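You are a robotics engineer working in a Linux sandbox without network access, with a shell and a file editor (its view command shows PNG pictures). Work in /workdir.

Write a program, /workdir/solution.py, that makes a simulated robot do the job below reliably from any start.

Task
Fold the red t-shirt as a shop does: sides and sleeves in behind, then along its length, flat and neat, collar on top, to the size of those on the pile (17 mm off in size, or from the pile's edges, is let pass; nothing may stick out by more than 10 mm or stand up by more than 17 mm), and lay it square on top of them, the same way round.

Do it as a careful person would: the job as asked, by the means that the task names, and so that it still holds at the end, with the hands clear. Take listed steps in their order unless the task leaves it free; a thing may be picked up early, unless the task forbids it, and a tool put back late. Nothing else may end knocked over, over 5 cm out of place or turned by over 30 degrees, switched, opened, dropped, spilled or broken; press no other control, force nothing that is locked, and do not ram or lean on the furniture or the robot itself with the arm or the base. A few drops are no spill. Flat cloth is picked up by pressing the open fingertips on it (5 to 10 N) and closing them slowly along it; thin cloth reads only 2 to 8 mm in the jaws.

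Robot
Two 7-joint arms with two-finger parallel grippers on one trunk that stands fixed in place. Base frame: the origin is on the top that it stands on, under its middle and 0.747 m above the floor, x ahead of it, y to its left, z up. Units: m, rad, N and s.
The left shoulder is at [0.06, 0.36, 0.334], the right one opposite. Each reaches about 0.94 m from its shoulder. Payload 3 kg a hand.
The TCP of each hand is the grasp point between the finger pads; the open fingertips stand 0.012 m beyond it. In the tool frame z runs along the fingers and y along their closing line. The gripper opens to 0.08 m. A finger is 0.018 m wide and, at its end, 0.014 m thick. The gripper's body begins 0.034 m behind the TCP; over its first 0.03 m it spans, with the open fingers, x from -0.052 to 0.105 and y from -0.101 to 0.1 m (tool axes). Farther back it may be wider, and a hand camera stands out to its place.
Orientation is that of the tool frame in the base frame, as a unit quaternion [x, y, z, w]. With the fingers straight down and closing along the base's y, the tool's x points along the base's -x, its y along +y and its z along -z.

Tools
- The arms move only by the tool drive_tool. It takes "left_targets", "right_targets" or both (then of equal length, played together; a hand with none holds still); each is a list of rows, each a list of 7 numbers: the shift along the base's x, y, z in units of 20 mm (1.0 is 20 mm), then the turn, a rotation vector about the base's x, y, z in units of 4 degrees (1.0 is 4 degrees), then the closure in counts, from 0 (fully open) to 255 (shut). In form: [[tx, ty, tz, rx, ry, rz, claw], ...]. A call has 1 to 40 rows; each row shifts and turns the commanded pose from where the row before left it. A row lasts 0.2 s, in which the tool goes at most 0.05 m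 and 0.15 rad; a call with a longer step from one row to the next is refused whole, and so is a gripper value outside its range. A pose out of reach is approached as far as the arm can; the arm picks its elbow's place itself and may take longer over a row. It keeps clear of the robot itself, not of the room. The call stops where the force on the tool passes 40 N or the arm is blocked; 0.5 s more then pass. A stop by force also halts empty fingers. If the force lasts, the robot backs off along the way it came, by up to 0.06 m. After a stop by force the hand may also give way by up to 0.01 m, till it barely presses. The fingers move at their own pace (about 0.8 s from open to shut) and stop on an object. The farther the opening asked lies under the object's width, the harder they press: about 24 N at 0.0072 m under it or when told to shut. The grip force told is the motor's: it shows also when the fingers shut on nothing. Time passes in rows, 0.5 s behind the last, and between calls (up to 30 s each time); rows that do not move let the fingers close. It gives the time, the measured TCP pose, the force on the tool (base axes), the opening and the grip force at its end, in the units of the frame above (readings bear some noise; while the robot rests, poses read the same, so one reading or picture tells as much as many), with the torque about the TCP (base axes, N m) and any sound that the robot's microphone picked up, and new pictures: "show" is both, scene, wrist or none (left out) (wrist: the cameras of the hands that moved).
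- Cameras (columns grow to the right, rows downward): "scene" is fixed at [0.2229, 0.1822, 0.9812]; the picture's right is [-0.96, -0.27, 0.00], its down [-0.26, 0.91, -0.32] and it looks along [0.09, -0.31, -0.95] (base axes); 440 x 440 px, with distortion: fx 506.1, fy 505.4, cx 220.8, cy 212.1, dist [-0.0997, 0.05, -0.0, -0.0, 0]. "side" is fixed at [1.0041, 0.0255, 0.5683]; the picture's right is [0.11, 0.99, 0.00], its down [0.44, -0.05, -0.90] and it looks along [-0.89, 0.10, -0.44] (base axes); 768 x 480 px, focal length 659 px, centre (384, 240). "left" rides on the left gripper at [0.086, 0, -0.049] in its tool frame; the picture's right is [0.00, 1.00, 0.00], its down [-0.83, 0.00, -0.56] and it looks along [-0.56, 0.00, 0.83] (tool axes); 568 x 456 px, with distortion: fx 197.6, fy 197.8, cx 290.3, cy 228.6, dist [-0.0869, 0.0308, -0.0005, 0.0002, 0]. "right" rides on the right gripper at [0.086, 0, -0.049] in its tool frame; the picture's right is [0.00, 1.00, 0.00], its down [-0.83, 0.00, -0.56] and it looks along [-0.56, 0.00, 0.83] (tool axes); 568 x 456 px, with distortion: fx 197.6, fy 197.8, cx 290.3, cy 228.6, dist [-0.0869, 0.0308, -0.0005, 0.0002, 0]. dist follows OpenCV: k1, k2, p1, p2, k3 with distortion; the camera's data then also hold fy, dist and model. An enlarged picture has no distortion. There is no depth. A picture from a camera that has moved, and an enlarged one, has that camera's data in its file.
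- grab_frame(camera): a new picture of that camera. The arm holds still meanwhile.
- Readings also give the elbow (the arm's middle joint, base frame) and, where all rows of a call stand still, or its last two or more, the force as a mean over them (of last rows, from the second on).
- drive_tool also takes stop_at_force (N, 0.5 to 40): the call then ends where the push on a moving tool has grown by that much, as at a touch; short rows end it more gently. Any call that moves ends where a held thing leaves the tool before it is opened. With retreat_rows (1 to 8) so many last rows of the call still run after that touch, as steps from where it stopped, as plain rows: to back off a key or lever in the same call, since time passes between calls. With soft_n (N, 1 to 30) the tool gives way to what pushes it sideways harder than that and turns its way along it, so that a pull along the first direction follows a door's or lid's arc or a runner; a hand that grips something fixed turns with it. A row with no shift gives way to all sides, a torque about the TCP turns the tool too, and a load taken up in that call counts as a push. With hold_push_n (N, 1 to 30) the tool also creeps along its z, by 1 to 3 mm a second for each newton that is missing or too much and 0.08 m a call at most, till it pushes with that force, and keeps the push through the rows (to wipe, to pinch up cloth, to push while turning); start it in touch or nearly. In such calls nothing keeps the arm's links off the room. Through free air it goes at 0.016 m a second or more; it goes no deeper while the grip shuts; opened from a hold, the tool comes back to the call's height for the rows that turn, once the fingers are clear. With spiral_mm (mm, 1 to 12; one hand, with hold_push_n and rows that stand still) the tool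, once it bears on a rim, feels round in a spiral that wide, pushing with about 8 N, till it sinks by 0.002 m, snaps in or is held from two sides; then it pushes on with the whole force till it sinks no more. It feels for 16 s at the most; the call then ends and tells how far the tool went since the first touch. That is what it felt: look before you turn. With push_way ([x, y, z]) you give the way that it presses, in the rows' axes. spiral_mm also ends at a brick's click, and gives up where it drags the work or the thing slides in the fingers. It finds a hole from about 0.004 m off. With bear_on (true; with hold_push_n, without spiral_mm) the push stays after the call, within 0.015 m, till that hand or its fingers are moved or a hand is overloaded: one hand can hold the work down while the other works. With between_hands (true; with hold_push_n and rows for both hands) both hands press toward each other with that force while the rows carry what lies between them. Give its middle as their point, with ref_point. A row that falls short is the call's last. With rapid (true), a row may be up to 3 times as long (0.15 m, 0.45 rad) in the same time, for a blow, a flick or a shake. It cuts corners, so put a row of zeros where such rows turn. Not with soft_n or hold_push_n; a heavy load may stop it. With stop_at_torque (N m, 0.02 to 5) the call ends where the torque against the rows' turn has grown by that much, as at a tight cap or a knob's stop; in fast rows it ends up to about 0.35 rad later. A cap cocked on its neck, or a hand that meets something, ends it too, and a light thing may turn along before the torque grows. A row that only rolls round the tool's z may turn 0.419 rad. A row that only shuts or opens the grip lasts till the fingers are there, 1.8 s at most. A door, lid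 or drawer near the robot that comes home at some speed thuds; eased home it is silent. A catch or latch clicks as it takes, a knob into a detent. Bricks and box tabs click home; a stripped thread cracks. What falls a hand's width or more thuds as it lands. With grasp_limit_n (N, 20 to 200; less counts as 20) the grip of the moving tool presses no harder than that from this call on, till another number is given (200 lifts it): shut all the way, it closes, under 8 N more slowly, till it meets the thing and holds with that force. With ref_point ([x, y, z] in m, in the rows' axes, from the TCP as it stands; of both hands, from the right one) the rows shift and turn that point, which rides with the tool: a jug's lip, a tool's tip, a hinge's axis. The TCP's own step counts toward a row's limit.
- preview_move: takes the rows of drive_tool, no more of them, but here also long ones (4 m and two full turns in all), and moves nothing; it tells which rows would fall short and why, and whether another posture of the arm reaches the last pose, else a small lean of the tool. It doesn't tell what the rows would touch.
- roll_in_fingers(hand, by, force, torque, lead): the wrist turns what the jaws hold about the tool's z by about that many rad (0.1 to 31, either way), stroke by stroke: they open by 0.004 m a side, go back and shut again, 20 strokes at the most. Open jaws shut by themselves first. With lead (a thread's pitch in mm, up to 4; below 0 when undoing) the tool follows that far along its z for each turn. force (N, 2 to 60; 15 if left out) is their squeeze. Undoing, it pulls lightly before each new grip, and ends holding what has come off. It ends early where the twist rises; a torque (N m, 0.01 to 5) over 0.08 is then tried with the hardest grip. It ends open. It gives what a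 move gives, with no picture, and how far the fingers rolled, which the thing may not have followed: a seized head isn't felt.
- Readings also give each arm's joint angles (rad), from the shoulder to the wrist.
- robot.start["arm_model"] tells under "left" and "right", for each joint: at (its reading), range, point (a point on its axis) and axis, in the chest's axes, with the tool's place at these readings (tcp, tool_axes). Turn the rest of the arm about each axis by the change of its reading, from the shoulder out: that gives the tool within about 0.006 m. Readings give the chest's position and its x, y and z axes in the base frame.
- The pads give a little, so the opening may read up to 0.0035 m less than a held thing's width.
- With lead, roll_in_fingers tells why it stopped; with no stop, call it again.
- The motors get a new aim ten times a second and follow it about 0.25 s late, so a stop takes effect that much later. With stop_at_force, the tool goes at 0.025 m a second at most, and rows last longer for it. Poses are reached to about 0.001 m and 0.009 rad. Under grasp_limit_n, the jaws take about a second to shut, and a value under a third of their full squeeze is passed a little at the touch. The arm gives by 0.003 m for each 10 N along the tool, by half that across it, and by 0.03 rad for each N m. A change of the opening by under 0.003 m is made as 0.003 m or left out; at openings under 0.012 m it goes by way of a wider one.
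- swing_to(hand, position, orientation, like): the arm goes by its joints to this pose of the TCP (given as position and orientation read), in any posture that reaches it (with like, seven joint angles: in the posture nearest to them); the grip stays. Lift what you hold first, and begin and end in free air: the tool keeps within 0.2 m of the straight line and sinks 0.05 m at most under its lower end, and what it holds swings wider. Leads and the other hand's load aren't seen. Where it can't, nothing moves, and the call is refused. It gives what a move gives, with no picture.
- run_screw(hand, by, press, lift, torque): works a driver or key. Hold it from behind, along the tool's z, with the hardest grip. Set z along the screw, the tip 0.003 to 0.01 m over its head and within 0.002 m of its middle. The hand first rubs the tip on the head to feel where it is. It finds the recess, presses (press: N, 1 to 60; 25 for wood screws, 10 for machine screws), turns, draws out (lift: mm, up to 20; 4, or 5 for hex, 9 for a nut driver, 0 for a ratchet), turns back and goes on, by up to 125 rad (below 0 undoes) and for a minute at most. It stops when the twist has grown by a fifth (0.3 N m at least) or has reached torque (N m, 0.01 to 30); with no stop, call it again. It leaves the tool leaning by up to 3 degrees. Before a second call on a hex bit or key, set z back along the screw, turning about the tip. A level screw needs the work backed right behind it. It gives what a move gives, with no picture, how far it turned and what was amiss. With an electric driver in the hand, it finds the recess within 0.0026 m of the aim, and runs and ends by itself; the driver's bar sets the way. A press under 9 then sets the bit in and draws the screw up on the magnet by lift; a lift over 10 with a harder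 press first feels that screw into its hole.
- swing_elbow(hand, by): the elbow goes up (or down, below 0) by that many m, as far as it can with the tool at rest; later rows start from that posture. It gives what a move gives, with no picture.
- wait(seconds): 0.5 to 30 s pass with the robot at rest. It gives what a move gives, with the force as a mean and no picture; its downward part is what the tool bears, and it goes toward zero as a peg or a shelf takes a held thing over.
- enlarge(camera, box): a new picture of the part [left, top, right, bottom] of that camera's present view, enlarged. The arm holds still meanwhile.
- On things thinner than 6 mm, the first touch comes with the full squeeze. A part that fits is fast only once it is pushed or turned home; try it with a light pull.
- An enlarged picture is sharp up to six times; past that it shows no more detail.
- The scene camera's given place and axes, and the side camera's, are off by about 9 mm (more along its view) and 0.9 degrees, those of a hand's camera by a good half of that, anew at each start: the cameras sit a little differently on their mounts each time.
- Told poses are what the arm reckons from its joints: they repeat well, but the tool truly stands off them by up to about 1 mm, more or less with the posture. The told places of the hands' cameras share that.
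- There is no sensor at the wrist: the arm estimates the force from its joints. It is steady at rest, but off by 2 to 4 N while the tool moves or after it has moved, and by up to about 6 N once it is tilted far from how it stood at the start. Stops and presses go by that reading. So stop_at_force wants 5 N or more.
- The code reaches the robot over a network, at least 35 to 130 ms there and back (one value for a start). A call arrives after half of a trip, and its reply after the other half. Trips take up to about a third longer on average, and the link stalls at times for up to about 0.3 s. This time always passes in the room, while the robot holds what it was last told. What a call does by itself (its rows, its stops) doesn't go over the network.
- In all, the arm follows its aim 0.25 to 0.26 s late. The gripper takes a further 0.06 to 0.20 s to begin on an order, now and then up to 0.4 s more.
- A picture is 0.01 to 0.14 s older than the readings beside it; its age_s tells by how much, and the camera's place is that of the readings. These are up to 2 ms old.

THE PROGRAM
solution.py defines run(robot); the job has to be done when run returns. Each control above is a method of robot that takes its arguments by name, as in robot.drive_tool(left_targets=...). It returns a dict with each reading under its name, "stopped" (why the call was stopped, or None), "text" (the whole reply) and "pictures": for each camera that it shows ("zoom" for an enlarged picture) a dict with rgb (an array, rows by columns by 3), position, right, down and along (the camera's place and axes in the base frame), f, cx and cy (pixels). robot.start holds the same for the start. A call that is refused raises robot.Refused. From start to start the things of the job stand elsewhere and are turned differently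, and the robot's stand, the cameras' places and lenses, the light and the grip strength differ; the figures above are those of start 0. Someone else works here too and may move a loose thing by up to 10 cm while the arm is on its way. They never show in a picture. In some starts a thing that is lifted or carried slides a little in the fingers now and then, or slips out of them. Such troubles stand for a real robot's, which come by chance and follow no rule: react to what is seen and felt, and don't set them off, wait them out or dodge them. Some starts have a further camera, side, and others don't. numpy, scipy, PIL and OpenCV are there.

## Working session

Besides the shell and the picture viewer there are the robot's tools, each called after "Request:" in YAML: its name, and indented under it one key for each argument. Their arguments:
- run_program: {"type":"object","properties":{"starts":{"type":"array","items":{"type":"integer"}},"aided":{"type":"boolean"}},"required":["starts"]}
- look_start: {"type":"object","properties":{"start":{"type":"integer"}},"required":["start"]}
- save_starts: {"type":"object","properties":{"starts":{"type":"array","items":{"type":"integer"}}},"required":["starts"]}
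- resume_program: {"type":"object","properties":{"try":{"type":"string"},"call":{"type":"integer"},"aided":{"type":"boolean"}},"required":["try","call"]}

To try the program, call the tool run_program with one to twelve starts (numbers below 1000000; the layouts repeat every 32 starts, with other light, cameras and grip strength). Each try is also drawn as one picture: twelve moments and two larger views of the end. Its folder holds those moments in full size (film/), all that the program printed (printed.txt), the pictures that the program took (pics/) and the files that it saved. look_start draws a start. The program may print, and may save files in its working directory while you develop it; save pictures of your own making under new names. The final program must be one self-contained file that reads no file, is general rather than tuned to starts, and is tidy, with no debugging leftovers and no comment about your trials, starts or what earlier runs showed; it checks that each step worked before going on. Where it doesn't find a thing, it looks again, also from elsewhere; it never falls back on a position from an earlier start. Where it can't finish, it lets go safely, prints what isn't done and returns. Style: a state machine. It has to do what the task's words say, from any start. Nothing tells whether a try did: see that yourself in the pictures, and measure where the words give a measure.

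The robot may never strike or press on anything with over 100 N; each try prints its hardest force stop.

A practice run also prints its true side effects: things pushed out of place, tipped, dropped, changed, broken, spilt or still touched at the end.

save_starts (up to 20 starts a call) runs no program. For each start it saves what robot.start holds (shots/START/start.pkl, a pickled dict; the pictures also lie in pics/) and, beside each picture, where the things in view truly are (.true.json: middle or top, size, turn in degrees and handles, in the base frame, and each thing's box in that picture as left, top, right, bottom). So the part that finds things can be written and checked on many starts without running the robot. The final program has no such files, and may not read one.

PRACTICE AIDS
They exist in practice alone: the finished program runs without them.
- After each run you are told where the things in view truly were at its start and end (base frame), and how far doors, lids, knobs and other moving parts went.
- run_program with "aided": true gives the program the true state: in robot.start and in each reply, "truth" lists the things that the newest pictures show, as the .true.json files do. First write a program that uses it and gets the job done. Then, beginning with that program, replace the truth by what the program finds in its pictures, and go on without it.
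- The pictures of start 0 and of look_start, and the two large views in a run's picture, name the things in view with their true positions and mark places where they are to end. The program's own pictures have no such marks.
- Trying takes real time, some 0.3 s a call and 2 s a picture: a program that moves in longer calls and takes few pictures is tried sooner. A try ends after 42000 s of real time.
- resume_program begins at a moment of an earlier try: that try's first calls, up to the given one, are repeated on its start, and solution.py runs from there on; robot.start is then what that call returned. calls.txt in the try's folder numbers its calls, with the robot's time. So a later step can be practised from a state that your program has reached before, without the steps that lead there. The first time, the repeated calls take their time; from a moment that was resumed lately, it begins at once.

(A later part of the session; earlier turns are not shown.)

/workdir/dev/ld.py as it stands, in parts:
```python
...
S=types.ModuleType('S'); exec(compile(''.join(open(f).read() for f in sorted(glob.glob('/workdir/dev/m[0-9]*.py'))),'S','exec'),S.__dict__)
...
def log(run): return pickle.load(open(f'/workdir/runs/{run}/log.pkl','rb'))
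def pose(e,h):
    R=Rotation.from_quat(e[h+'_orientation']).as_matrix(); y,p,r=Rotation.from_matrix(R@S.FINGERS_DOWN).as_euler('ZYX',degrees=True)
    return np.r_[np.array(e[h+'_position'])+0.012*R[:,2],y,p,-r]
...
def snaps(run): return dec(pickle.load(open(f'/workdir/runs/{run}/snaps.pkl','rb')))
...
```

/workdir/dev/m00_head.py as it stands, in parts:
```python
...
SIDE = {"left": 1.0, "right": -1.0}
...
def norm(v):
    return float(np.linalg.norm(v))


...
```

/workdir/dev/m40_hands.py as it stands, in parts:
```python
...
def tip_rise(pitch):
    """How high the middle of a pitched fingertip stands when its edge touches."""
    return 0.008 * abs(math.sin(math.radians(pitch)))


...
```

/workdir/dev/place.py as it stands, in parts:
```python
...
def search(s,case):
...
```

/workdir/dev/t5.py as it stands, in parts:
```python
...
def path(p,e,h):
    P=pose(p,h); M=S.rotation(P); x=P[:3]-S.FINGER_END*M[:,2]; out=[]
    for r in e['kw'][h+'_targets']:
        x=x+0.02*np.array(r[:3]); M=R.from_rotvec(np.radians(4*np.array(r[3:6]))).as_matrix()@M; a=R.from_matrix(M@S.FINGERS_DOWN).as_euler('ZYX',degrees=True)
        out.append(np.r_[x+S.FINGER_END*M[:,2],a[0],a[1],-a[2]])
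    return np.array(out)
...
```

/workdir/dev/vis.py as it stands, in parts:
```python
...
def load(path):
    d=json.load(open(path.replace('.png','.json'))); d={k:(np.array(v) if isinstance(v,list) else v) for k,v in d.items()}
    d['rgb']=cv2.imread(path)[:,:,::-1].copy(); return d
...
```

Request:
run_program:
  starts: [440,447,434,436,430,433,421,445,427,418,428,420]
  aided: true

```text
start 440: the program ran to its end; ended at 472 s after 372 calls; force stops 1, the hardest at 48 N; side effects: none; picture: runs/086_start440/film.png
truly, at the start (base frame, m): red t-shirt middle [0.301, 0.054, 0.014], its own corners (two of the hem, then the upper outer ends) [[0.356, 0.063, -0.004], [0.296, 0.05, -0.006], [0.287, 0.123, -0.006], [0.312, -0.068, -0.006]], the middle of its top edge [0.248, 0.033, -0.005], 22% lying open; folded blue t-shirt middle [0.287, 0.447, 0.045], turned 60.0 degrees; folded yellow t-shirt middle [0.281, 0.45, 0.023], turned 61.0 degrees; folded green t-shirt middle [0.284, 0.442, 0.003], turned 58.0 degrees
truly, at the end (base frame, m): red t-shirt middle [0.303, 0.44, 0.067], its own corners (two of the hem, then the upper outer ends) [[0.22, 0.479, 0.064], [0.229, 0.515, 0.064], [0.246, 0.408, 0.072], [0.325, 0.417, 0.061]], the middle of its top edge [0.204, 0.485, 0.058], 25% lying open; folded blue t-shirt middle [0.287, 0.447, 0.045], turned 60.0 degrees; folded yellow t-shirt middle [0.281, 0.45, 0.023], turned 61.0 degrees; folded green t-shirt middle [0.284, 0.442, 0.003], turned 58.0 degrees
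edges beyond those of the pile: [[-8, -17], [3, -1]] mm, sticking out: 3 mm, standing up: 20 mm
edges beyond those of the pile: [[2, -13], [2, -1]] mm, sticking out: 4 mm, standing up: 14 mm
edges beyond those of the pile: [[2, -13], [2, -3]] mm, sticking out: 3 mm, standing up: 12 mm
edges beyond those of the pile: [[4, -13], [1, -3]] mm, sticking out: 3 mm, standing up: 10 mm
Done: the red t-shirt lies folded on the pile.

start 447: the program ran to its end; ended at 442 s after 314 calls; force stops 0; side effects: none; picture: runs/086_start447/film.png
truly, at the start (base frame, m): red t-shirt middle [0.301, 0.019, 0.016], its own corners (two of the hem, then the upper outer ends) [[0.357, 0.013, -0.003], [0.295, 0.016, -0.004], [0.305, 0.089, -0.005], [0.28, -0.103, -0.004]], the middle of its top edge [0.244, 0.012, -0.004], 22% lying open; folded blue t-shirt middle [0.38, 0.415, 0.046], turned 80.0 degrees; folded yellow t-shirt middle [0.368, 0.418, 0.025], turned 81.0 degrees; folded green t-shirt middle [0.376, 0.414, 0.004], turned 79.0 degrees
truly, at the end (base frame, m): red t-shirt middle [0.395, 0.414, 0.068], its own corners (two of the hem, then the upper outer ends) [[0.31, 0.403, 0.067], [0.318, 0.44, 0.064], [0.36, 0.37, 0.066], [0.375, 0.488, 0.071]], the middle of its top edge [0.288, 0.411, 0.058], 26% lying open; folded blue t-shirt middle [0.38, 0.415, 0.046], turned 80.0 degrees; folded yellow t-shirt middle [0.368, 0.418, 0.025], turned 81.0 degrees; folded green t-shirt middle [0.376, 0.414, 0.004], turned 79.0 degrees
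edges beyond those of the pile: [[-4, -7], [0, 3]] mm, sticking out: 3 mm, standing up: 26 mm
edges beyond those of the pile: [[2, -6], [0, 2]] mm, sticking out: 1 mm, standing up: 10 mm
Done: the red t-shirt lies folded on the pile.

start 434: the program ran to its end; ended at 1502 s after 922 calls; force stops 2, the hardest at 63 N; side effects: none; picture: runs/086_start434/film.png
truly, at the start (base frame, m): red t-shirt middle [0.136, 0.124, 0.015], its own corners (two of the hem, then the upper outer ends) [[0.095, 0.086, -0.004], [0.138, 0.131, -0.005], [0.186, 0.075, -0.006], [0.058, 0.22, -0.006]], the middle of its top edge [0.169, 0.172, -0.005], 22% lying open
truly, at the end (base frame, m): red t-shirt middle [0.226, -0.137, 0.068], its own corners (two of the hem, then the upper outer ends) [[0.265, -0.057, 0.058], [0.281, -0.1, 0.064], [0.236, -0.156, 0.064], [0.305, -0.148, 0.07]], the middle of its top edge [0.312, -0.061, 0.057], 27% lying open; folded blue t-shirt middle [0.234, -0.124, 0.045], turned -48.0 degrees; folded yellow t-shirt middle [0.242, -0.123, 0.024], turned -47.0 degrees; folded green t-shirt middle [0.234, -0.123, 0.003], turned -49.0 degrees
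smooth: a move was stopped: stopped in row 7 (left hand): the arm was blocked (arm near the other arm); the commanded pose is now the measured one
spread: a pinch took no cloth
spread: a pinch took no cloth
draw_out: a pinch took no cloth
edges beyond those of the pile: [[-9, -2], [4, -5]] mm, sticking out: 3 mm, standing up: 22 mm
edges beyond those of the pile: [[0, -3], [4, -5]] mm, sticking out: 5 mm, standing up: 12 mm
edges beyond those of the pile: [[1, -1], [3, -5]] mm, sticking out: 4 mm, standing up: 12 mm
edges beyond those of the pile: [[2, 0], [3, -5]] mm, sticking out: 4 mm, standing up: 10 mm
edges beyond those of the pile: [[2, -1], [-1, -1]] mm, sticking out: 4 mm, standing up: 12 mm
edges beyond those of the pile: [[2, 0], [-1, -2]] mm, sticking out: 4 mm, standing up: 11 mm
Done: the red t-shirt lies folded on the pile.

start 436: the program ran to its end; ended at 1508 s after 935 calls; force stops 1, the hardest at 47 N; side effects: tee pile was pushed out of place; picture: runs/086_start436/film.png
truly, at the start (base frame, m): red t-shirt middle [0.202, -0.128, 0.021], its own corners (two of the hem, then the upper outer ends) [[0.169, -0.172, 0.003], [0.203, -0.12, 0.001], [0.261, -0.166, 0.001], [0.108, -0.048, 0.001]], the middle of its top edge [0.225, -0.075, 0.001], 22% lying open; folded blue t-shirt middle [0.301, -0.461, 0.052], turned -108.0 degrees; folded yellow t-shirt middle [0.308, -0.464, 0.03], turned -107.0 degrees; folded green t-shirt middle [0.303, -0.455, 0.01], turned -109.0 degrees
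truly, at the end (base frame, m): red t-shirt middle [0.303, 0.008, 0.031], its own corners (two of the hem, then the upper outer ends) [[0.34, 0.099, 0.001], [0.298, 0.002, 0.001], [0.341, 0.029, 0.03], [0.329, -0.022, 0.001]], the middle of its top edge [0.39, -0.001, 0.014], 16% lying open; folded blue t-shirt middle [0.541, -0.413, 0.052], turned -105.0 degrees; folded yellow t-shirt middle [0.549, -0.418, 0.03], turned -104.0 degrees; folded green t-shirt middle [0.543, -0.409, 0.01], turned -107.0 degrees
edges beyond those of the pile: [[-20, 6], [7, 8]] mm, sticking out: 3 mm, standing up: 18 mm
edges beyond those of the pile: [[-10, 6], [1, 8]] mm, sticking out: 1 mm, standing up: 11 mm
edges beyond those of the pile: [[1, -3], [7, 7]] mm, sticking out: 2 mm, standing up: 10 mm
check_pile: the t-shirt does not lie flat and square on the pile
slide: the t-shirt is no longer where it was seen
edges beyond those of the pile: [[-4, -4], [-10, -9]] mm, sticking out: 3 mm, standing up: 18 mm
edges beyond those of the pile: [[4, -4], [-9, -10]] mm, sticking out: 3 mm, standing up: 12 mm
edges beyond those of the pile: [[4, -4], [-9, -10]] mm, sticking out: 3 mm, standing up: 12 mm
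edges beyond those of the pile: [[5, -3], [-9, -9]] mm, sticking out: 3 mm, standing up: 11 mm
check_pile: the t-shirt does not lie flat and square on the pile

start 430: the program ran to its end; ended at 624 s after 447 calls; force stops 0; side effects: none; picture: runs/086_start430/film.png
truly, at the start (base frame, m): red t-shirt middle [0.213, 0.057, 0.015], its own corners (two of the hem, then the upper outer ends) [[0.266, 0.075, -0.004], [0.209, 0.052, -0.005], [0.188, 0.123, -0.006], [0.244, -0.062, -0.005]], the middle of its top edge [0.164, 0.028, -0.005], 22% lying open; folded blue t-shirt middle [0.323, 0.487, 0.045], turned 39.0 degrees; folded yellow t-shirt middle [0.319, 0.496, 0.024], turned 40.0 degrees; folded green t-shirt middle [0.318, 0.486, 0.003], turned 37.0 degrees
truly, at the end (base frame, m): red t-shirt middle [0.331, 0.46, 0.067], its own corners (two of the hem, then the upper outer ends) [[0.264, 0.485, 0.066], [0.329, 0.54, 0.059], [0.251, 0.45, 0.075], [0.32, 0.537, 0.058]], the middle of its top edge [0.256, 0.555, 0.041], 28% lying open; folded blue t-shirt middle [0.336, 0.462, 0.045], turned 38.0 degrees; folded yellow t-shirt middle [0.332, 0.47, 0.024], turned 39.0 degrees; folded green t-shirt middle [0.331, 0.459, 0.003], turned 37.0 degrees
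edges beyond those of the pile: [[-5, 4], [-3, 9]] mm, sticking out: 8 mm, standing up: 20 mm
edges beyond those of the pile: [[6, 5], [-3, 9]] mm, sticking out: 9 mm, standing up: 11 mm
edges beyond those of the pile: [[5, 2], [2, 1]] mm, sticking out: 8 mm, standing up: 15 mm
edges beyond those of the pile: [[6, 3], [2, 1]] mm, sticking out: 9 mm, standing up: 14 mm
edges beyond those of the pile: [[6, 3], [3, 1]] mm, sticking out: 8 mm, standing up: 13 mm
Done: the red t-shirt lies folded on the pile.

start 433: the program ran to its end; ended at 1624 s after 1032 calls; force stops 0; side effects: none; picture: runs/086_start433/film.png
truly, at the start (base frame, m): red t-shirt middle [0.199, 0.056, 0.019], its own corners (two of the hem, then the upper outer ends) [[0.252, 0.039, 0.0], [0.192, 0.055, -0.002], [0.217, 0.124, -0.002], [0.152, -0.058, -0.002]], the middle of its top edge [0.141, 0.062, -0.001], 22% lying open; folded blue t-shirt middle [0.408, 0.484, 0.049], turned 30.0 degrees; folded yellow t-shirt middle [0.404, 0.489, 0.028], turned 32.0 degrees; folded green t-shirt middle [0.403, 0.481, 0.007], turned 29.0 degrees
truly, at the end (base frame, m): red t-shirt middle [0.404, 0.468, 0.071], its own corners (two of the hem, then the upper outer ends) [[0.351, 0.517, 0.067], [0.385, 0.545, 0.064], [0.347, 0.472, 0.077], [0.365, 0.451, 0.068]], the middle of its top edge [0.333, 0.561, 0.061], 27% lying open; folded blue t-shirt middle [0.402, 0.475, 0.049], turned 31.0 degrees; folded yellow t-shirt middle [0.397, 0.481, 0.028], turned 32.0 degrees; folded green t-shirt middle [0.396, 0.472, 0.007], turned 30.0 degrees
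edges beyond those of the pile: [[0, 6], [-10, 1]] mm, sticking out: 4 mm, standing up: 20 mm
edges beyond those of the pile: [[7, 6], [-10, -2]] mm, sticking out: 5 mm, standing up: 13 mm
edges beyond those of the pile: [[7, 7], [-10, -2]] mm, sticking out: 4 mm, standing up: 12 mm
edges beyond those of the pile: [[7, 7], [-10, -3]] mm, sticking out: 4 mm, standing up: 11 mm
check_pile: the t-shirt does not lie flat and square on the pile
edges beyond those of the pile: [[-12, 3], [-7, 1]] mm, sticking out: 2 mm, standing up: 24 mm
edges beyond those of the pile: [[-5, 4], [-8, 3]] mm, sticking out: 3 mm, standing up: 19 mm
edges beyond those of the pile: [[-5, 5], [-8, 4]] mm, sticking out: 3 mm, standing up: 13 mm
edges beyond those of the pile: [[-3, 6], [-8, 4]] mm, sticking out: 2 mm, standing up: 12 mm
edges beyond those of the pile: [[2, 0], [-3, -4]] mm, sticking out: 4 mm, standing up: 14 mm
edges beyond those of the pile: [[3, 0], [-3, -1]] mm, sticking out: 4 mm, standing up: 13 mm
edges beyond those of the pile: [[5, 0], [-3, -1]] mm, sticking out: 4 mm, standing up: 11 mm
Done: the red t-shirt lies folded on the pile.

start 421: the program ran to its end; ended at 1853 s after 1261 calls; force stops 4, the hardest at 89 N; side effects: none; picture: runs/086_start421/film.png
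truly, at the start (base frame, m): red t-shirt middle [0.187, 0.141, 0.017], its own corners (two of the hem, then the upper outer ends) [[0.14, 0.112, -0.002], [0.19, 0.147, -0.003], [0.227, 0.084, -0.004], [0.129, 0.25, -0.003]], the middle of its top edge [0.228, 0.182, -0.003], 22% lying open; folded blue t-shirt middle [0.189, -0.14, 0.047], turned -75.0 degrees; folded yellow t-shirt middle [0.199, -0.142, 0.026], turned -73.0 degrees
truly, at the end (base frame, m): red t-shirt middle [0.172, -0.144, 0.07], its own corners (two of the hem, then the upper outer ends) [[0.242, -0.111, 0.067], [0.267, -0.139, 0.064], [0.174, -0.076, 0.082], [0.164, -0.128, 0.065]], the middle of its top edge [0.269, -0.107, 0.059], 26% lying open; folded blue t-shirt middle [0.189, -0.145, 0.047], turned -72.0 degrees; folded yellow t-shirt middle [0.2, -0.147, 0.026], turned -72.0 degrees; folded green t-shirt middle [0.192, -0.142, 0.005], turned -74.0 degrees
edges beyond those of the pile: [[-16, 0], [11, 4]] mm, sticking out: 2 mm, standing up: 20 mm
edges beyond those of the pile: [[-6, 2], [12, 3]] mm, sticking out: 4 mm, standing up: 14 mm
edges beyond those of the pile: [[-5, 0], [13, 3]] mm, sticking out: 3 mm, standing up: 11 mm
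check_pile: the t-shirt does not lie flat and square on the pile
gather: the t-shirt is no longer where it was seen
gather: a pinch took no cloth
smooth: a move was stopped: stopped in row 1 (left hand): the force on the tool passed its limit at 89 N (the readings are from after the stop); the commanded pose is now the measured one
edges beyond those of the pile: [[-1, -8], [-3, -2]] mm, sticking out: 3 mm, standing up: 25 mm
edges beyond those of the pile: [[4, -6], [-2, -1]] mm, sticking out: 2 mm, standing up: 13 mm
edges beyond those of the pile: [[4, -5], [-2, -1]] mm, sticking out: 2 mm, standing up: 13 mm
edges beyond those of the pile: [[6, -5], [-2, -1]] mm, sticking out: 3 mm, standing up: 11 mm
edges beyond those of the pile: [[1, -3], [-2, -1]] mm, sticking out: 2 mm, standing up: 12 mm
edges beyond those of the pile: [[1, -2], [-2, -1]] mm, sticking out: 3 mm, standing up: 12 mm
edges beyond those of the pile: [[1, -2], [-2, -1]] mm, sticking out: 2 mm, standing up: 11 mm
Done: the red t-shirt lies folded on the pile.

start 445: the program ran to its end; ended at 1378 s after 932 calls; force stops 4, the hardest at 67 N; side effects: none; picture: runs/086_start445/film.png
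truly, at the start (base frame, m): red t-shirt middle [0.219, 0.08, 0.021], its own corners (two of the hem, then the upper outer ends) [[0.172, 0.05, 0.002], [0.222, 0.086, 0.001], [0.26, 0.023, 0.0], [0.159, 0.188, 0.001]], the middle of its top edge [0.259, 0.121, 0.001], 22% lying open; folded blue t-shirt middle [0.27, -0.242, 0.051], turned -65.0 degrees; folded yellow t-shirt middle [0.281, -0.236, 0.03], turned -64.0 degrees; folded green t-shirt middle [0.273, -0.232, 0.009], turned -67.0 degrees
truly, at the end (base frame, m): red t-shirt middle [0.263, -0.27, 0.074], its own corners (two of the hem, then the upper outer ends) [[0.303, -0.196, 0.064], [0.323, -0.243, 0.071], [0.272, -0.207, 0.075], [0.325, -0.294, 0.076]], the middle of its top edge [0.351, -0.201, 0.063], 27% lying open; folded blue t-shirt middle [0.272, -0.256, 0.051], turned -51.0 degrees; folded yellow t-shirt middle [0.285, -0.257, 0.03], turned -50.0 degrees; folded green t-shirt middle [0.277, -0.257, 0.009], turned -53.0 degrees
edges beyond those of the pile: [[-12, -3], [11, -12]] mm, sticking out: 4 mm, standing up: 24 mm
edges beyond those of the pile: [[-4, -2], [12, -10]] mm, sticking out: 5 mm, standing up: 15 mm
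edges beyond those of the pile: [[-4, 0], [11, -10]] mm, sticking out: 4 mm, standing up: 12 mm
edges beyond those of the pile: [[-5, 0], [11, -9]] mm, sticking out: 4 mm, standing up: 12 mm
edges beyond those of the pile: [[0, 0], [12, -10]] mm, sticking out: 4 mm, standing up: 12 mm
return_pile: the pile has not come all the way
return_pile: the pile has not come all the way
return_pile: the pile has not come all the way
return_pile: the pile has not come all the way
edges beyond those of the pile: [[-3, -29], [-115, 42]] mm, sticking out: 27 mm, standing up: 12 mm
check_pile: the t-shirt does not lie flat and square on the pile
make_room: the pile has not come all the way
make_room: the pile has not come all the way
edges beyond those of the pile: [[-6, -7], [9, -3]] mm, sticking out: 3 mm, standing up: 25 mm
edges beyond those of the pile: [[4, -6], [9, -4]] mm, sticking out: 2 mm, standing up: 15 mm
edges beyond those of the pile: [[4, -4], [10, -4]] mm, sticking out: 3 mm, standing up: 10 mm
edges beyond those of the pile: [[1, -3], [2, 2]] mm, sticking out: 2 mm, standing up: 10 mm
Done: the red t-shirt lies folded on the pile.

start 427: the program ran to its end; ended at 652 s after 483 calls; force stops 0; side effects: none; picture: runs/086_start427/film.png
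truly, at the start (base frame, m): red t-shirt middle [0.235, 0.182, 0.018], its own corners (two of the hem, then the upper outer ends) [[0.289, 0.194, 0.0], [0.23, 0.177, -0.002], [0.215, 0.249, -0.002], [0.254, 0.06, -0.002]], the middle of its top edge [0.183, 0.157, -0.002], 22% lying open; folded blue t-shirt middle [0.192, 0.569, 0.049], turned 102.0 degrees; folded yellow t-shirt middle [0.182, 0.572, 0.027], turned 104.0 degrees; folded green t-shirt middle [0.189, 0.566, 0.007], turned 101.0 degrees
truly, at the end (base frame, m): red t-shirt middle [0.199, 0.56, 0.071], its own corners (two of the hem, then the upper outer ends) [[0.125, 0.537, 0.064], [0.135, 0.575, 0.067], [0.158, 0.508, 0.078], [0.158, 0.592, 0.073]], the middle of its top edge [0.094, 0.534, 0.061], 26% lying open; folded blue t-shirt middle [0.192, 0.554, 0.049], turned 102.0 degrees; folded yellow t-shirt middle [0.181, 0.558, 0.027], turned 103.0 degrees; folded green t-shirt middle [0.187, 0.552, 0.007], turned 101.0 degrees
edges beyond those of the pile: [[-18, -7], [5, 0]] mm, sticking out: 5 mm, standing up: 26 mm
edges beyond those of the pile: [[-11, -4], [2, -1]] mm, sticking out: 5 mm, standing up: 21 mm
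edges beyond those of the pile: [[-9, -2], [3, -1]] mm, sticking out: 4 mm, standing up: 18 mm
edges beyond those of the pile: [[-8, -2], [2, 0]] mm, sticking out: 4 mm, standing up: 15 mm
edges beyond those of the pile: [[-2, -6], [2, 0]] mm, sticking out: 5 mm, standing up: 15 mm
edges beyond those of the pile: [[-1, -5], [1, -1]] mm, sticking out: 3 mm, standing up: 13 mm
edges beyond those of the pile: [[2, -5], [0, -1]] mm, sticking out: 2 mm, standing up: 12 mm
Done: the red t-shirt lies folded on the pile.

start 418: the program ran to its end; ended at 1628 s after 1056 calls; force stops 11, the hardest at 77 N; side effects: none; picture: runs/086_start418/film.png
truly, at the start (base frame, m): red t-shirt middle [0.213, -0.05, 0.017], its own corners (two of the hem, then the upper outer ends) [[0.266, -0.033, -0.002], [0.208, -0.056, -0.003], [0.188, 0.015, -0.004], [0.244, -0.17, -0.004]], the middle of its top edge [0.164, -0.08, -0.003], 22% lying open; folded blue t-shirt middle [0.4, 0.418, 0.047], turned 72.0 degrees; folded yellow t-shirt middle [0.391, 0.425, 0.026], turned 73.0 degrees; folded green t-shirt middle [0.396, 0.419, 0.005], turned 70.0 degrees
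truly, at the end (base frame, m): red t-shirt middle [0.416, 0.408, 0.069], its own corners (two of the hem, then the upper outer ends) [[0.345, 0.432, 0.061], [0.35, 0.448, 0.062], [0.374, 0.348, 0.073], [0.379, 0.492, 0.068]], the middle of its top edge [0.303, 0.426, 0.059], 26% lying open; folded blue t-shirt middle [0.4, 0.417, 0.047], turned 72.0 degrees; folded yellow t-shirt middle [0.391, 0.424, 0.026], turned 73.0 degrees; folded green t-shirt middle [0.396, 0.419, 0.005], turned 70.0 degrees
smooth: a move was stopped: stopped in row 5 (left hand): the force on the tool passed its limit at 65 N (the readings are from after the stop); the commanded pose is now the measured one
slide: a move was stopped: stopped in row 3 (left hand): the force on the tool passed its limit at 57 N (the readings are from after the stop); the commanded pose is now the measured one
fold_length: a pinch took no cloth
edges beyond those of the pile: [[-4, 10], [12, 1]] mm, sticking out: 13 mm, standing up: 27 mm
edges beyond those of the pile: [[2, 10], [12, 1]] mm, sticking out: 15 mm, standing up: 20 mm
edges beyond those of the pile: [[2, 11], [12, 1]] mm, sticking out: 10 mm, standing up: 17 mm
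edges beyond those of the pile: [[3, 10], [12, 1]] mm, sticking out: 10 mm, standing up: 14 mm
check_pile: the t-shirt does not lie flat and square on the pile
check_folds: the t-shirt has lost its shape
edges beyond those of the pile: [[-2, 0], [-1, 7]] mm, sticking out: 3 mm, standing up: 20 mm
edges beyond those of the pile: [[7, 1], [-4, 8]] mm, sticking out: 2 mm, standing up: 12 mm
edges beyond those of the pile: [[7, 0], [-5, 7]] mm, sticking out: 2 mm, standing up: 7 mm
Done: the red t-shirt lies folded on the pile.

start 428: the program ran to its end; ended at 1020 s after 685 calls; force stops 4, the hardest at 73 N; side effects: none; picture: runs/086_start428/film.png
truly, at the start (base frame, m): red t-shirt middle [0.248, -0.149, 0.014], its own corners (two of the hem, then the upper outer ends) [[0.195, -0.164, -0.005], [0.253, -0.144, -0.007], [0.271, -0.215, -0.007], [0.223, -0.028, -0.007]], the middle of its top edge [0.299, -0.121, -0.006], 22% lying open; folded blue t-shirt middle [0.381, -0.523, 0.044], turned -107.0 degrees; folded yellow t-shirt middle [0.387, -0.525, 0.023], turned -106.0 degrees; folded green t-shirt middle [0.382, -0.518, 0.002], turned -108.0 degrees
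truly, at the end (base frame, m): red t-shirt middle [0.375, -0.525, 0.066], its own corners (two of the hem, then the upper outer ends) [[0.448, -0.512, 0.06], [0.434, -0.548, 0.064], [0.432, -0.514, 0.062], [0.402, -0.586, 0.067]], the middle of its top edge [0.482, -0.541, 0.056], 28% lying open; folded blue t-shirt middle [0.388, -0.524, 0.044], turned -103.0 degrees; folded yellow t-shirt middle [0.394, -0.524, 0.023], turned -102.0 degrees; folded green t-shirt middle [0.389, -0.518, 0.002], turned -104.0 degrees
edges beyond those of the pile: [[-9, 3], [8, 2]] mm, sticking out: 5 mm, standing up: 18 mm
edges beyond those of the pile: [[-1, 4], [4, 3]] mm, sticking out: 5 mm, standing up: 13 mm
edges beyond those of the pile: [[-1, 7], [5, 2]] mm, sticking out: 4 mm, standing up: 9 mm
edges beyond those of the pile: [[5, 2], [3, 4]] mm, sticking out: 3 mm, standing up: 10 mm
Done: the red t-shirt lies folded on the pile.

start 420: the program ran to its end; ended at 647 s after 454 calls; force stops 4, the hardest at 92 N; side effects: none; picture: runs/086_start420/film.png
truly, at the start (base frame, m): red t-shirt middle [0.212, -0.065, 0.018], its own corners (two of the hem, then the upper outer ends) [[0.169, -0.1, -0.001], [0.215, -0.058, -0.002], [0.259, -0.117, -0.002], [0.142, 0.036, -0.002]], the middle of its top edge [0.248, -0.02, -0.002], 22% lying open; folded blue t-shirt middle [0.342, -0.422, 0.048], turned -82.0 degrees; folded yellow t-shirt middle [0.353, -0.425, 0.027], turned -81.0 degrees; folded green t-shirt middle [0.347, -0.423, 0.007], turned -84.0 degrees
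truly, at the end (base frame, m): red t-shirt middle [0.345, -0.414, 0.071], its own corners (two of the hem, then the upper outer ends) [[0.406, -0.368, 0.06], [0.397, -0.407, 0.07], [0.38, -0.454, 0.068], [0.391, -0.45, 0.077]], the middle of its top edge [0.451, -0.372, 0.06], 27% lying open; folded blue t-shirt middle [0.355, -0.411, 0.048], turned -83.0 degrees; folded yellow t-shirt middle [0.366, -0.414, 0.027], turned -82.0 degrees; folded green t-shirt middle [0.359, -0.412, 0.007], turned -84.0 degrees
smooth: a move was stopped: stopped in row 1 (right hand): the force on the tool passed its limit at 92 N (the readings are from after the stop); the commanded pose is now the measured one
edges beyond those of the pile: [[-11, 4], [4, 2]] mm, sticking out: 4 mm, standing up: 21 mm
edges beyond those of the pile: [[-3, 7], [3, 5]] mm, sticking out: 4 mm, standing up: 16 mm
edges beyond those of the pile: [[-2, 10], [3, 7]] mm, sticking out: 3 mm, standing up: 13 mm
edges beyond those of the pile: [[-1, 10], [2, 8]] mm, sticking out: 3 mm, standing up: 12 mm
edges beyond those of the pile: [[5, 2], [3, 2]] mm, sticking out: 2 mm, standing up: 15 mm
edges beyond those of the pile: [[5, 3], [2, 2]] mm, sticking out: 4 mm, standing up: 11 mm
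Done: the red t-shirt lies folded on the pile.
```

```bash
cd /workdir/dev; cat t36.py; python3 t36.py 077 078 079 086 | cut -c1-220; grep -c . /tmp/w/all.txt; grep -v 'carry' /tmp/w/all.txt | cut -c1-300 | head
```

```text
"""force stops by state"""
import glob,re,sys,collections
n=collections.Counter(); F=collections.defaultdict(list)
for a in sys.argv[1:]:
  for f in sorted(glob.glob(f'../runs/{a}*/notes.txt')):
    st=None
    for l in open(f):
        if l[0]=='#' and len(l.split())>2: st=l.split()[2]
        if l.startswith('   plan'): n[st]+=1
        m=re.match(r'STOP (\d+) stopped in row (\d+) \((\w).*at (\d+) N',l)
        if m: F[st].append(f'{m[4]}({f[8:11]}/{f[17:-10]}#{m[1]}r{m[2]}{m[3]})')
for s in n: print(s,n[s],*sorted(F[s],key=lambda x:-int(x.split('(')[0])))
make_room 23 97(079/370#68r3r) 40(077/316#67r3l)
gather 35
draw_out 137
spread 215 54(079/369#122r3l) 51(078/321#325r2r) 50(079/383#513r2l) 50(086/428#387r6r) 49(078/321#324r4r) 49(079/383#512r4l) 48(078/340#189r6l) 48(079/367#79r2r) 48(079/367#269r6l) 48(086/440#78r6r) 47(078/321#406r5r) 47
slide 251 66(086/418#196r4l) 61(079/375#110r6r) 59(086/418#197r3l) 57(086/418#198r3l) 52(086/418#195r4l) 50(086/418#646r6r)
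smooth 176 92(086/420#141r1r) 89(086/421#916r1l) 77(086/418#127r4l) 74(086/421#914r1l) 73(086/428#419r3r) 67(077/316#153r1l) 67(079/383#958r2l) 67(086/445#152r1r) 66(086/421#915r1l) 65(086/418#129r5l) 63(086/434#185r4r) 
fold_side 121 54(079/370#911r3r) 52(086/445#700r3r) 50(086/445#699r2r) 49(078/323#157r4r) 47(086/418#178r4l) 46(079/370#910r2r)
fold_length 64
carry 53
pat 567
fetch_pile 29 63(079/367#402r3l) 58(079/363#243r3l) 44(079/366#293r2l) 42(078/330#238r3l) 42(078/332#228r3r) 40(079/363#242r3l) 40(079/367#401r3l) 40(079/372#262r3r)
return_pile 28
turn_round 8
32
```

```bash
cd /workdir/dev; cat > t44.py <<'E'
"""strokes and slides: press state of each hand against force stops"""
from ld import *
import re
rows=[]
for a in sys.argv[1:]:
  for d in sorted(glob.glob(f'../runs/{a}*')):
    run=os.path.basename(d); L=log(run); sn=snaps(run); ks=sorted(sn); tb=sn[ks[-1]]['bench']['table'].height
    marks=[(int(re.match(r'#(\d+)',l)[1]),l.split()[2]) for l in open(d+'/notes.txt') if l[0]=='#']
    for (n,st),(n2,_) in zip(marks,marks[1:]):
        if st not in('smooth','slide') or n2-n<5: continue
        es=[e for e in L[n:n2] if e['call']=='drive_tool']
        big=[i for i,e in enumerate(es) if i>1 and len(e['kw'].get('left_targets') or [])>1 and len(e['kw'].get('right_targets') or [])>1 and abs(e['kw']['left_targets'][0][2])<0.3 and pose(es[i-1],'left')[2]-tb<0.03]
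        if not big: continue
        i=big[0]; e0=es[i-1]
        for h in S.HANDS:
            R=np.array(es[i]['kw'][h+'_targets']); P=pose(e0,h)
            role=st if st=='slide' else 'hold' if np.abs(R[2:4,:2]).max()<0.01 else 'stroke'
            F=[(int(m[3]),int(m[1])) for e in es[i:] for m in [re.search(r'row (\d+) \((\w).*at (\d+) N',e['stopped'] or '')] if m and m[2]==h[0]]
            rows.append(dict(run=run[:3]+'/'+run[9:],n=e0['n'],role=role,h=h[0],z=round(1000*(P[2]-tb-S.tip_rise(P[4])),1),dz=round(20*R[0,2],1),Fz=e0[h+'_ft_force'][2],pitch=round(P[4]),roll=round(P[5],1),o=e0[h+'_opening'],r=round(S.norm(P[:2]-[.06,.36*S.SIDE[h]]),2),F=F))
pickle.dump(rows,open('/tmp/w/rows3.pkl','wb'))
for r in rows:
    if r['F']: print(*[f'{k}={v}' if i>3 else v for i,(k,v) in enumerate(r.items())])
for role in('hold','stroke','slide'):
    for bad in(0,1):
        Q=[r for r in rows if r['role']==role and bool(r['F'])==bad]
        if Q: print(role,bad,len(Q),*[f"{k} {np.percentile([r[k] for r in Q],[10,50,90]).round(2)}" for k in('z','dz','Fz','pitch','r')])
E
python3 t44.py 076 077 078 079 086
```

```text
076/262 449 hold r z=2.4 dz=-0.0 Fz=4.7 pitch=14 roll=0.2 o=0.0499 r=0.28 F=[(52, 9), (55, 7)]
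077/293 166 hold r z=2.6 dz=0.1 Fz=3.8 pitch=5 roll=0.1 o=0.0502 r=0.31 F=[(48, 12)]
077/309 143 hold r z=2.6 dz=-0.1 Fz=7.4 pitch=12 roll=0.0 o=0.0497 r=0.28 F=[(46, 17)]
077/316 149 hold l z=2.3 dz=-0.5 Fz=2.9 pitch=15 roll=-0.1 o=0.0494 r=0.28 F=[(49, 10), (49, 7), (62, 2), (67, 1)]
078/327 325 hold l z=2.3 dz=0.0 Fz=5.1 pitch=4 roll=0.4 o=0.0503 r=0.31 F=[(46, 17)]
078/332 105 hold r z=2.5 dz=-0.5 Fz=6.3 pitch=18 roll=-0.0 o=0.0503 r=0.28 F=[(48, 12), (60, 5), (60, 1)]
078/332 746 hold r z=2.4 dz=-0.2 Fz=8.0 pitch=15 roll=-0.0 o=0.0496 r=0.28 F=[(48, 16)]
078/346 141 hold r z=2.8 dz=0.3 Fz=12.9 pitch=16 roll=0.1 o=0.0496 r=0.26 F=[(53, 4)]
079/359 143 hold r z=2.6 dz=0.1 Fz=4.2 pitch=13 roll=0.0 o=0.0503 r=0.28 F=[(47, 8), (48, 10)]
079/370 176 hold r z=2.5 dz=0.0 Fz=5.9 pitch=12 roll=0.1 o=0.0495 r=0.29 F=[(48, 16)]
079/375 109 slide r z=2.1 dz=-0.2 Fz=5.5 pitch=14 roll=-0.1 o=0.0199 r=0.32 F=[(61, 6)]
079/383 955 hold l z=2.0 dz=-0.1 Fz=6.5 pitch=16 roll=0.2 o=0.0496 r=0.26 F=[(47, 13), (52, 4), (67, 2), (62, 1)]
086/418 125 hold l z=2.2 dz=0.0 Fz=6.8 pitch=12 roll=0.1 o=0.0496 r=0.29 F=[(51, 4), (77, 4), (50, 2), (65, 5)]
086/418 194 slide l z=2.3 dz=-0.1 Fz=14.1 pitch=17 roll=0.2 o=0.0198 r=0.3 F=[(52, 4), (66, 4), (59, 3), (57, 3)]
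086/418 645 slide r z=2.8 dz=-0.5 Fz=3.1 pitch=11 roll=0.0 o=0.0195 r=0.33 F=[(50, 6)]
086/420 137 hold r z=2.3 dz=-0.6 Fz=5.5 pitch=12 roll=0.0 o=0.0499 r=0.29 F=[(47, 17), (59, 1), (54, 1), (92, 1)]
086/421 912 hold l z=1.8 dz=0.0 Fz=6.1 pitch=19 roll=-0.0 o=0.0498 r=0.26 F=[(47, 17), (74, 1), (66, 1), (89, 1)]
086/428 269 hold l z=2.2 dz=-0.0 Fz=10.1 pitch=15 roll=-0.1 o=0.0497 r=0.31 F=[(48, 10)]
086/428 417 hold r z=2.2 dz=-0.0 Fz=6.5 pitch=15 roll=0.0 o=0.0497 r=0.27 F=[(50, 13), (73, 3)]
086/434 183 hold r z=2.1 dz=-0.7 Fz=3.7 pitch=12 roll=0.0 o=0.0497 r=0.29 F=[(48, 14), (63, 4)]
086/436 530 hold r z=2.5 dz=0.0 Fz=6.8 pitch=11 roll=0.2 o=0.0495 r=0.29 F=[(47, 16)]
086/445 150 hold r z=2.6 dz=-0.6 Fz=4.8 pitch=11 roll=-0.0 o=0.05 r=0.3 F=[(47, 17), (67, 1)]
hold 0 161 z [2.1 2.4 2.9] dz [-0.7  0.   0.1] Fz [2.8 4.8 7.9] pitch [-5.  6. 16.] r [0.29 0.34 0.45]
hold 1 19 z [2.08 2.4  2.6 ] dz [-0.6  0.   0.1] Fz [3.78 6.1  8.42] pitch [ 9.8 13.  16.4] r [0.26 0.28 0.31]
stroke 0 180 z [2.1 2.4 3. ] dz [-0.7  0.   0.1] Fz [2.69 5.05 7.52] pitch [-14.   -1.   24.1] r [0.36 0.43 0.56]
slide 0 539 z [ 2.3  4.4 10. ] dz [-1.  -0.2  0.5] Fz [2.8 5.2 8.5] pitch [-7.  6. 17.] r [0.31 0.4  0.5 ]
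slide 1 3 z [2.14 2.3  2.7 ] dz [-0.44 -0.2  -0.12] Fz [ 3.58  5.5  12.38] pitch [11.6 14.  16.4] r [0.3  0.32 0.33]
```

```bash
cd /workdir/dev; cat > /tmp/w/x.py <<'E'
from ld import *
rows=pickle.load(open('/tmp/w/rows3.pkl','rb'))
for run,n,h in(('086_start420',137,'right'),('086_start421',912,'left'),('086_start418',194,'left'),('086_start418',125,'left')):
    L=log(run)
    for e in L[n-2:n+5]:
        if e['call']=='drive_tool': print(run[9:],e['n'],f"t{e['t']:.1f}",len(e['kw'].get(h+'_targets') or []),np.round(pose(e,h),4)[:3],e[h+'_joint angles'],e[h+'_ft_force'],(e['stopped'] or '')[11:18])
    print()
print(L[125]['text'][-700:])
E
python3 - < /tmp/w/x.py
```

```text
420 136 t194.1 1 [ 0.2532 -0.1492  0.0019] [0.798, 0.26, 0.042, 2.878, 0.141, 0.208, 0.051] [-2.4, 0.5, 2.7] 
420 137 t194.9 1 [ 0.2534 -0.149   0.0008] [0.798, 0.265, 0.042, 2.876, 0.141, 0.204, 0.051] [-3.5, 1.0, 5.5] 
420 138 t199.4 17 [ 0.2536 -0.1485  0.0008] [0.798, 0.267, 0.042, 2.875, 0.141, 0.206, 0.051] [-3.0, -1.4, 6.0] row 17 
420 139 t200.7 1 [ 0.2542 -0.1481  0.0011] [0.798, 0.267, 0.042, 2.875, 0.14, 0.204, 0.051] [-4.0, 0.5, 5.0] row 1 (
420 140 t201.7 1 [ 0.2542 -0.1473  0.0017] [0.798, 0.264, 0.042, 2.876, 0.141, 0.204, 0.052] [-2.3, -0.4, 1.8] row 1 (
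420 141 t203.1 1 [ 0.2543 -0.1468  0.0011] [0.796, 0.265, 0.045, 2.878, 0.143, 0.188, 0.052] [-0.9, 0.6, 1.1] row 1 (
420 142 t204.8 1 [ 0.2547 -0.1466  0.0006] [0.798, 0.269, 0.045, 2.878, 0.141, 0.182, 0.052] [-0.5, 0.9, 6.4] 

421 911 t1375.2 1 [0.2319 0.1697 0.001 ] [0.349, 0.276, 0.367, 2.876, -0.176, 0.351, 0.297] [1.0, 0.1, 2.8] 
421 912 t1375.9 1 [0.2321 0.1696 0.0007] [0.349, 0.276, 0.367, 2.876, -0.176, 0.351, 0.297] [0.4, 0.4, 6.1] 
421 913 t1379.8 17 [0.2322 0.1699 0.0007] [0.34, 0.276, 0.372, 2.878, -0.171, 0.346, 0.286] [2.1, -1.8, 5.7] row 17 
421 914 t1381.0 1 [0.2332 0.1692 0.0018] [0.34, 0.272, 0.374, 2.878, -0.168, 0.349, 0.286] [0.9, -0.3, 2.1] row 1 (
421 915 t1381.9 1 [0.2336 0.1687 0.002 ] [0.342, 0.272, 0.372, 2.876, -0.169, 0.349, 0.288] [1.1, -0.6, 2.4] row 1 (
421 916 t1383.1 1 [0.2332 0.1687 0.001 ] [0.347, 0.274, 0.367, 2.88, -0.176, 0.34, 0.295] [1.3, -1.5, 2.9] row 1 (
421 917 t1384.3 1 [0.2331 0.1687 0.0005] [0.349, 0.276, 0.365, 2.88, -0.18, 0.337, 0.297] [1.6, -0.7, 5.9] 

418 193 t265.1 1 [0.3086 0.1995 0.001 ] [0.258, 0.295, 0.248, 2.798, 0.084, 0.342, 0.246] [0.5, 0.3, 2.0] 
418 194 t265.9 1 [ 3.094e-01  1.991e-01 -1.000e-04] [0.26, 0.3, 0.244, 2.796, 0.08, 0.339, 0.248] [-2.3, 0.4, 14.1] 
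418 195 t267.1 11 [0.3124 0.2038 0.0014] [0.274, 0.293, 0.22, 2.793, 0.019, 0.353, 0.213] [0.1, 0.7, 1.2] row 4 (
418 196 t268.2 8 [0.3255 0.2165 0.0014] [0.316, 0.297, 0.141, 2.77, -0.187, 0.379, 0.084] [1.7, -1.7, 0.4] row 4 (
418 197 t269.3 5 [0.3345 0.2184 0.0007] [0.349, 0.305, 0.103, 2.745, -0.316, 0.398, 0.007] [0.0, 0.3, 0.8] row 3 (
418 198 t270.3 3 [3.444e-01 2.168e-01 1.000e-04] [0.38, 0.316, 0.072, 2.724, -0.463, 0.398, -0.093] [0.2, 1.1, 1.5] row 3 (
418 199 t276.7 1 [ 3.439e-01  2.170e-01 -1.000e-04] [0.382, 0.316, 0.07, 2.726, -0.464, 0.396, -0.091] [-0.7, 1.2, 3.1] 

418 124 t161.5 1 [ 3.132e-01  2.175e-01 -3.000e-04] [0.49, 0.279, -0.033, 2.848, -0.529, 0.223, -0.077] [-1.3, 1.2, 1.0] 
418 125 t162.3 1 [ 0.3132  0.2174 -0.0008] [0.49, 0.281, -0.035, 2.847, -0.532, 0.222, -0.075] [-1.7, 2.7, 6.8] 
418 126 t163.6 17 [ 3.138e-01  2.168e-01 -2.000e-04] [0.489, 0.279, -0.033, 2.847, -0.529, 0.222, -0.079] [0.2, 0.6, 0.2] row 4 (
418 127 t164.8 14 [3.138e-01 2.172e-01 2.000e-04] [0.487, 0.278, -0.033, 2.85, -0.531, 0.218, -0.08] [-1.0, 1.5, 0.3] row 4 (
418 128 t165.7 11 [ 3.143e-01  2.163e-01 -1.000e-04] [0.489, 0.279, -0.033, 2.847, -0.531, 0.218, -0.079] [-0.7, 0.8, 2.3] row 2 (
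418 129 t167.1 10 [ 0.3144  0.2171 -0.0004] [0.489, 0.281, -0.037, 2.85, -0.532, 0.209, -0.073] [-0.3, -0.2, 2.7] row 5 (
418 130 t168.5 1 [ 0.3143  0.2172 -0.0008] [0.49, 0.281, -0.042, 2.852, -0.538, 0.202, -0.07] [-0.2, -0.1, 5.0] 

ntation: [0.833, -0.53, -0.134, -0.083]
right_ft_force: [-1.9, -0.9, -1.9]
right_ft_torque: [0.02, -0.2, 0.02]
right_opening: 0.0698
right_gripper_force: 0.0
right_joint angles: [0.597, 0.571, 0.417, 2.372, 0.597, 0.105, -1.662]
right_elbow: [0.2349, -0.2008, 0.5589]
left joints allow a turn about the tool's z of: [4.014, -1.92]
right joints allow a turn about the tool's z of: [3.665, -3.316]
chest position: [-0.0, -0.0, 0.3341]
chest axes: [[1.0, 0.0, 0.0001], [0.0, 1.0, 0.0], [-0.0001, 0.0, 1.0]]
stops so far: 1, the hardest at 51 N
stopped in row 4 (left hand): the force on the tool passed its limit at 51 N (the readings are from after the stop); the commanded pose is now the measured one
```

```bash
cd /workdir/dev; cat > /tmp/w/x.py <<'E'
from ld import *
rows=pickle.load(open('/tmp/w/rows3.pkl','rb')); C={}
for r in rows:
    run=r['run'].replace('/','_start')
    if run not in C: C={run:log(run)}
    q=C[run][r['n']-1][dict(l='left',r='right')[r['h']]+'_joint angles']; r['q']=q
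Q=sorted([r for r in rows if r['role']=='hold' and r['r']<.345],key=lambda r:r['q'][1])
print(' | '.join(f"{r['q'][1]:.2f} {r['q'][3]:.2f} {r['q'][5]:.2f} p{r['pitch']} z{r['z']}{' XX' if r['F'] else ''}" for r in Q))
E
python3 - < /tmp/w/x.py
```

```text
-0.76 2.78 0.83 p17 z2.7 | -0.74 2.78 0.78 p17 z2.2 | 0.25 2.86 0.27 p14 z2.4 XX | 0.25 2.88 0.20 p11 z2.5 XX | 0.26 2.88 0.21 p12 z2.3 | 0.26 2.90 0.27 p16 z2.0 XX | 0.26 2.83 0.38 p18 z2.5 | 0.26 2.89 0.19 p12 z2.6 XX | 0.26 2.87 0.19 p10 z2.6 | 0.26 2.90 0.25 p16 z2.8 XX | 0.26 2.88 0.32 p20 z2.5 | 0.26 2.88 0.23 p13 z2.6 XX | 0.27 2.88 0.20 p12 z2.3 XX | 0.27 2.86 0.20 p11 z2.6 XX | 0.27 2.88 0.24 p14 z2.3 | 0.27 2.88 0.16 p9 z2.0 | 0.27 2.87 0.21 p12 z2.8 | 0.27 2.82 0.40 p20 z2.4 | 0.27 2.85 0.27 p15 z2.3 XX | 0.27 2.81 0.39 p20 z2.1 | 0.28 2.88 0.35 p19 z1.8 XX | 0.28 2.88 0.26 p15 z2.2 XX | 0.28 2.77 0.36 p15 z11.3 | 0.28 2.85 0.22 p12 z2.2 XX | 0.28 2.87 0.20 p12 z2.1 XX | 0.28 2.77 0.36 p16 z2.5 | 0.28 2.77 0.37 p16 z2.3 | 0.29 2.85 0.27 p15 z2.4 XX | 0.29 2.81 0.41 p21 z2.1 | 0.29 2.88 0.18 p12 z2.5 XX | 0.29 2.86 0.20 p12 z2.6 | 0.29 2.87 0.19 p12 z2.5 | 0.29 2.78 0.35 p15 z2.9 | 0.29 2.87 0.18 p11 z2.2 | 0.29 2.79 0.43 p23 z2.0 | 0.29 2.80 0.31 p15 z3.2 | 0.29 2.87 0.12 p8 z2.5 | 0.29 2.90 0.11 p10 z2.3 | 0.29 2.88 0.06 p6 z2.0 | 0.29 2.85 0.19 p11 z2.2 | 0.29 2.84 0.17 p9 z2.3 | 0.29 2.84 0.25 p14 z2.6 | 0.29 2.84 0.26 p14 z2.7 | 0.29 2.83 0.15 p7 z2.3 | 0.29 2.77 0.36 p16 z2.9 | 0.29 2.77 0.33 p15 z2.8 | 0.29 2.78 0.33 p15 z1.8 | 0.29 2.85 0.09 p6 z2.3 | 0.29 2.83 0.34 p18 z2.5 XX | 0.30 2.86 0.10 p6 z3.1 | 0.30 2.87 0.07 p5 z3.6 | 0.30 2.81 0.15 p7 z2.4 | 0.30 2.88 0.12 p9 z2.7 | 0.30 2.76 0.36 p16 z2.4 | 0.30 2.81 0.17 p9 z2.1 | 0.30 2.77 0.35 p16 z2.3 | 0.30 2.89 -0.02 p2 z2.4 | 0.30 2.78 0.28 p13 z2.4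 | 0.30 2.76 0.38 p17 z2.1 | 0.30 2.86 0.06 p5 z2.6 XX | 0.30 2.84 0.09 p6 z2.3 | 0.30 2.75 0.33 p15 z1.8 | 0.30 2.90 -0.07 p-1 z4.0 | 0.30 2.77 0.34 p15 z2.1 | 0.30 2.83 0.15 p8 z2.6 | 0.31 2.74 0.36 p15 z2.0 | 0.31 2.72 0.58 p28 z2.3 | 0.31 2.76 0.35 p16 z2.4 | 0.31 2.75 0.31 p13 z2.6 | 0.31 2.75 0.34 p15 z2.4 | 0.31 2.88 -0.02 p3 z3.0 | 0.31 2.90 -0.01 p4 z2.3 XX | 0.31 2.76 0.36 p16 z2.4 | 0.31 2.83 0.08 p6 z2.3 | 0.32 2.85 0.08 p6 z2.9 | 0.32 2.88 -0.03 p2 z2.5 | 0.32 2.77 0.34 p15 z2.2 | 0.32 2.77 0.33 p15 z2.2 XX | 0.32 2.77 0.32 p15 z2.5 | 0.32 2.83 0.11 p7 z2.3 | 0.32 2.74 0.36 p15 z2.5 | 0.32 2.85 0.07 p6 z2.4 | 0.32 2.89 -0.05 p2 z2.3 | 0.33 2.70 0.39 p17 z2.1 | 0.33 2.81 0.15 p8 z2.6 | 0.33 2.73 0.37 p14 z2.7 | 0.33 2.90 -0.11 p-1 z4.8 | 0.33 2.88 -0.10 p-2 z2.1 | 0.33 2.81 0.09 p5 z2.4 | 0.33 2.89 -0.10 p-1 z2.6 | 0.33 2.87 -0.09 p-3 z2.5 | 0.33 2.89 -0.09 p0 z3.7 | 0.33 2.73 0.32 p13 z2.2 | 0.33 2.87 -0.11 p-3 z2.1 | 0.34 2.83 0.04 p4 z2.4 | 0.34 2.66 0.44 p18 z2.2 | 0.34 2.87 -0.10 p-2 z2.6 | 0.34 2.87 -0.11 p-2 z2.5 | 0.34 2.72 0.30 p12 z2.3 | 0.34 2.78 0.11 p5 z2.2 | 0.34 2.84 -0.07 p-1 z2.4 | 0.35 2.89 -0.18 p-5 z2.3 | 0.35 2.82 -0.05 p-1 z2.2 | 0.35 2.72 0.30 p12 z2.3 | 0.35 2.85 -0.11 p-3 z2.4 | 0.35 2.86 -0.08 p0 z2.2 | 0.35 2.82 -0.02 p1 z2.1 | 0.35 2.87 -0.10 p-1 z2.1 | 0.36 2.87 -0.15 p-4 z2.4 | 0.36 2.82 -0.05 p-1 z2.6 | 0.36 2.83 -0.07 p-1 z2.3 | 0.36 2.87 -0.13 p-3 z2.4 | 0.36 2.83 -0.07 p-2 z1.9 | 0.37 2.85 -0.15 p-4 z2.1 | 0.38 2.85 -0.16 p-4 z2.5
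```

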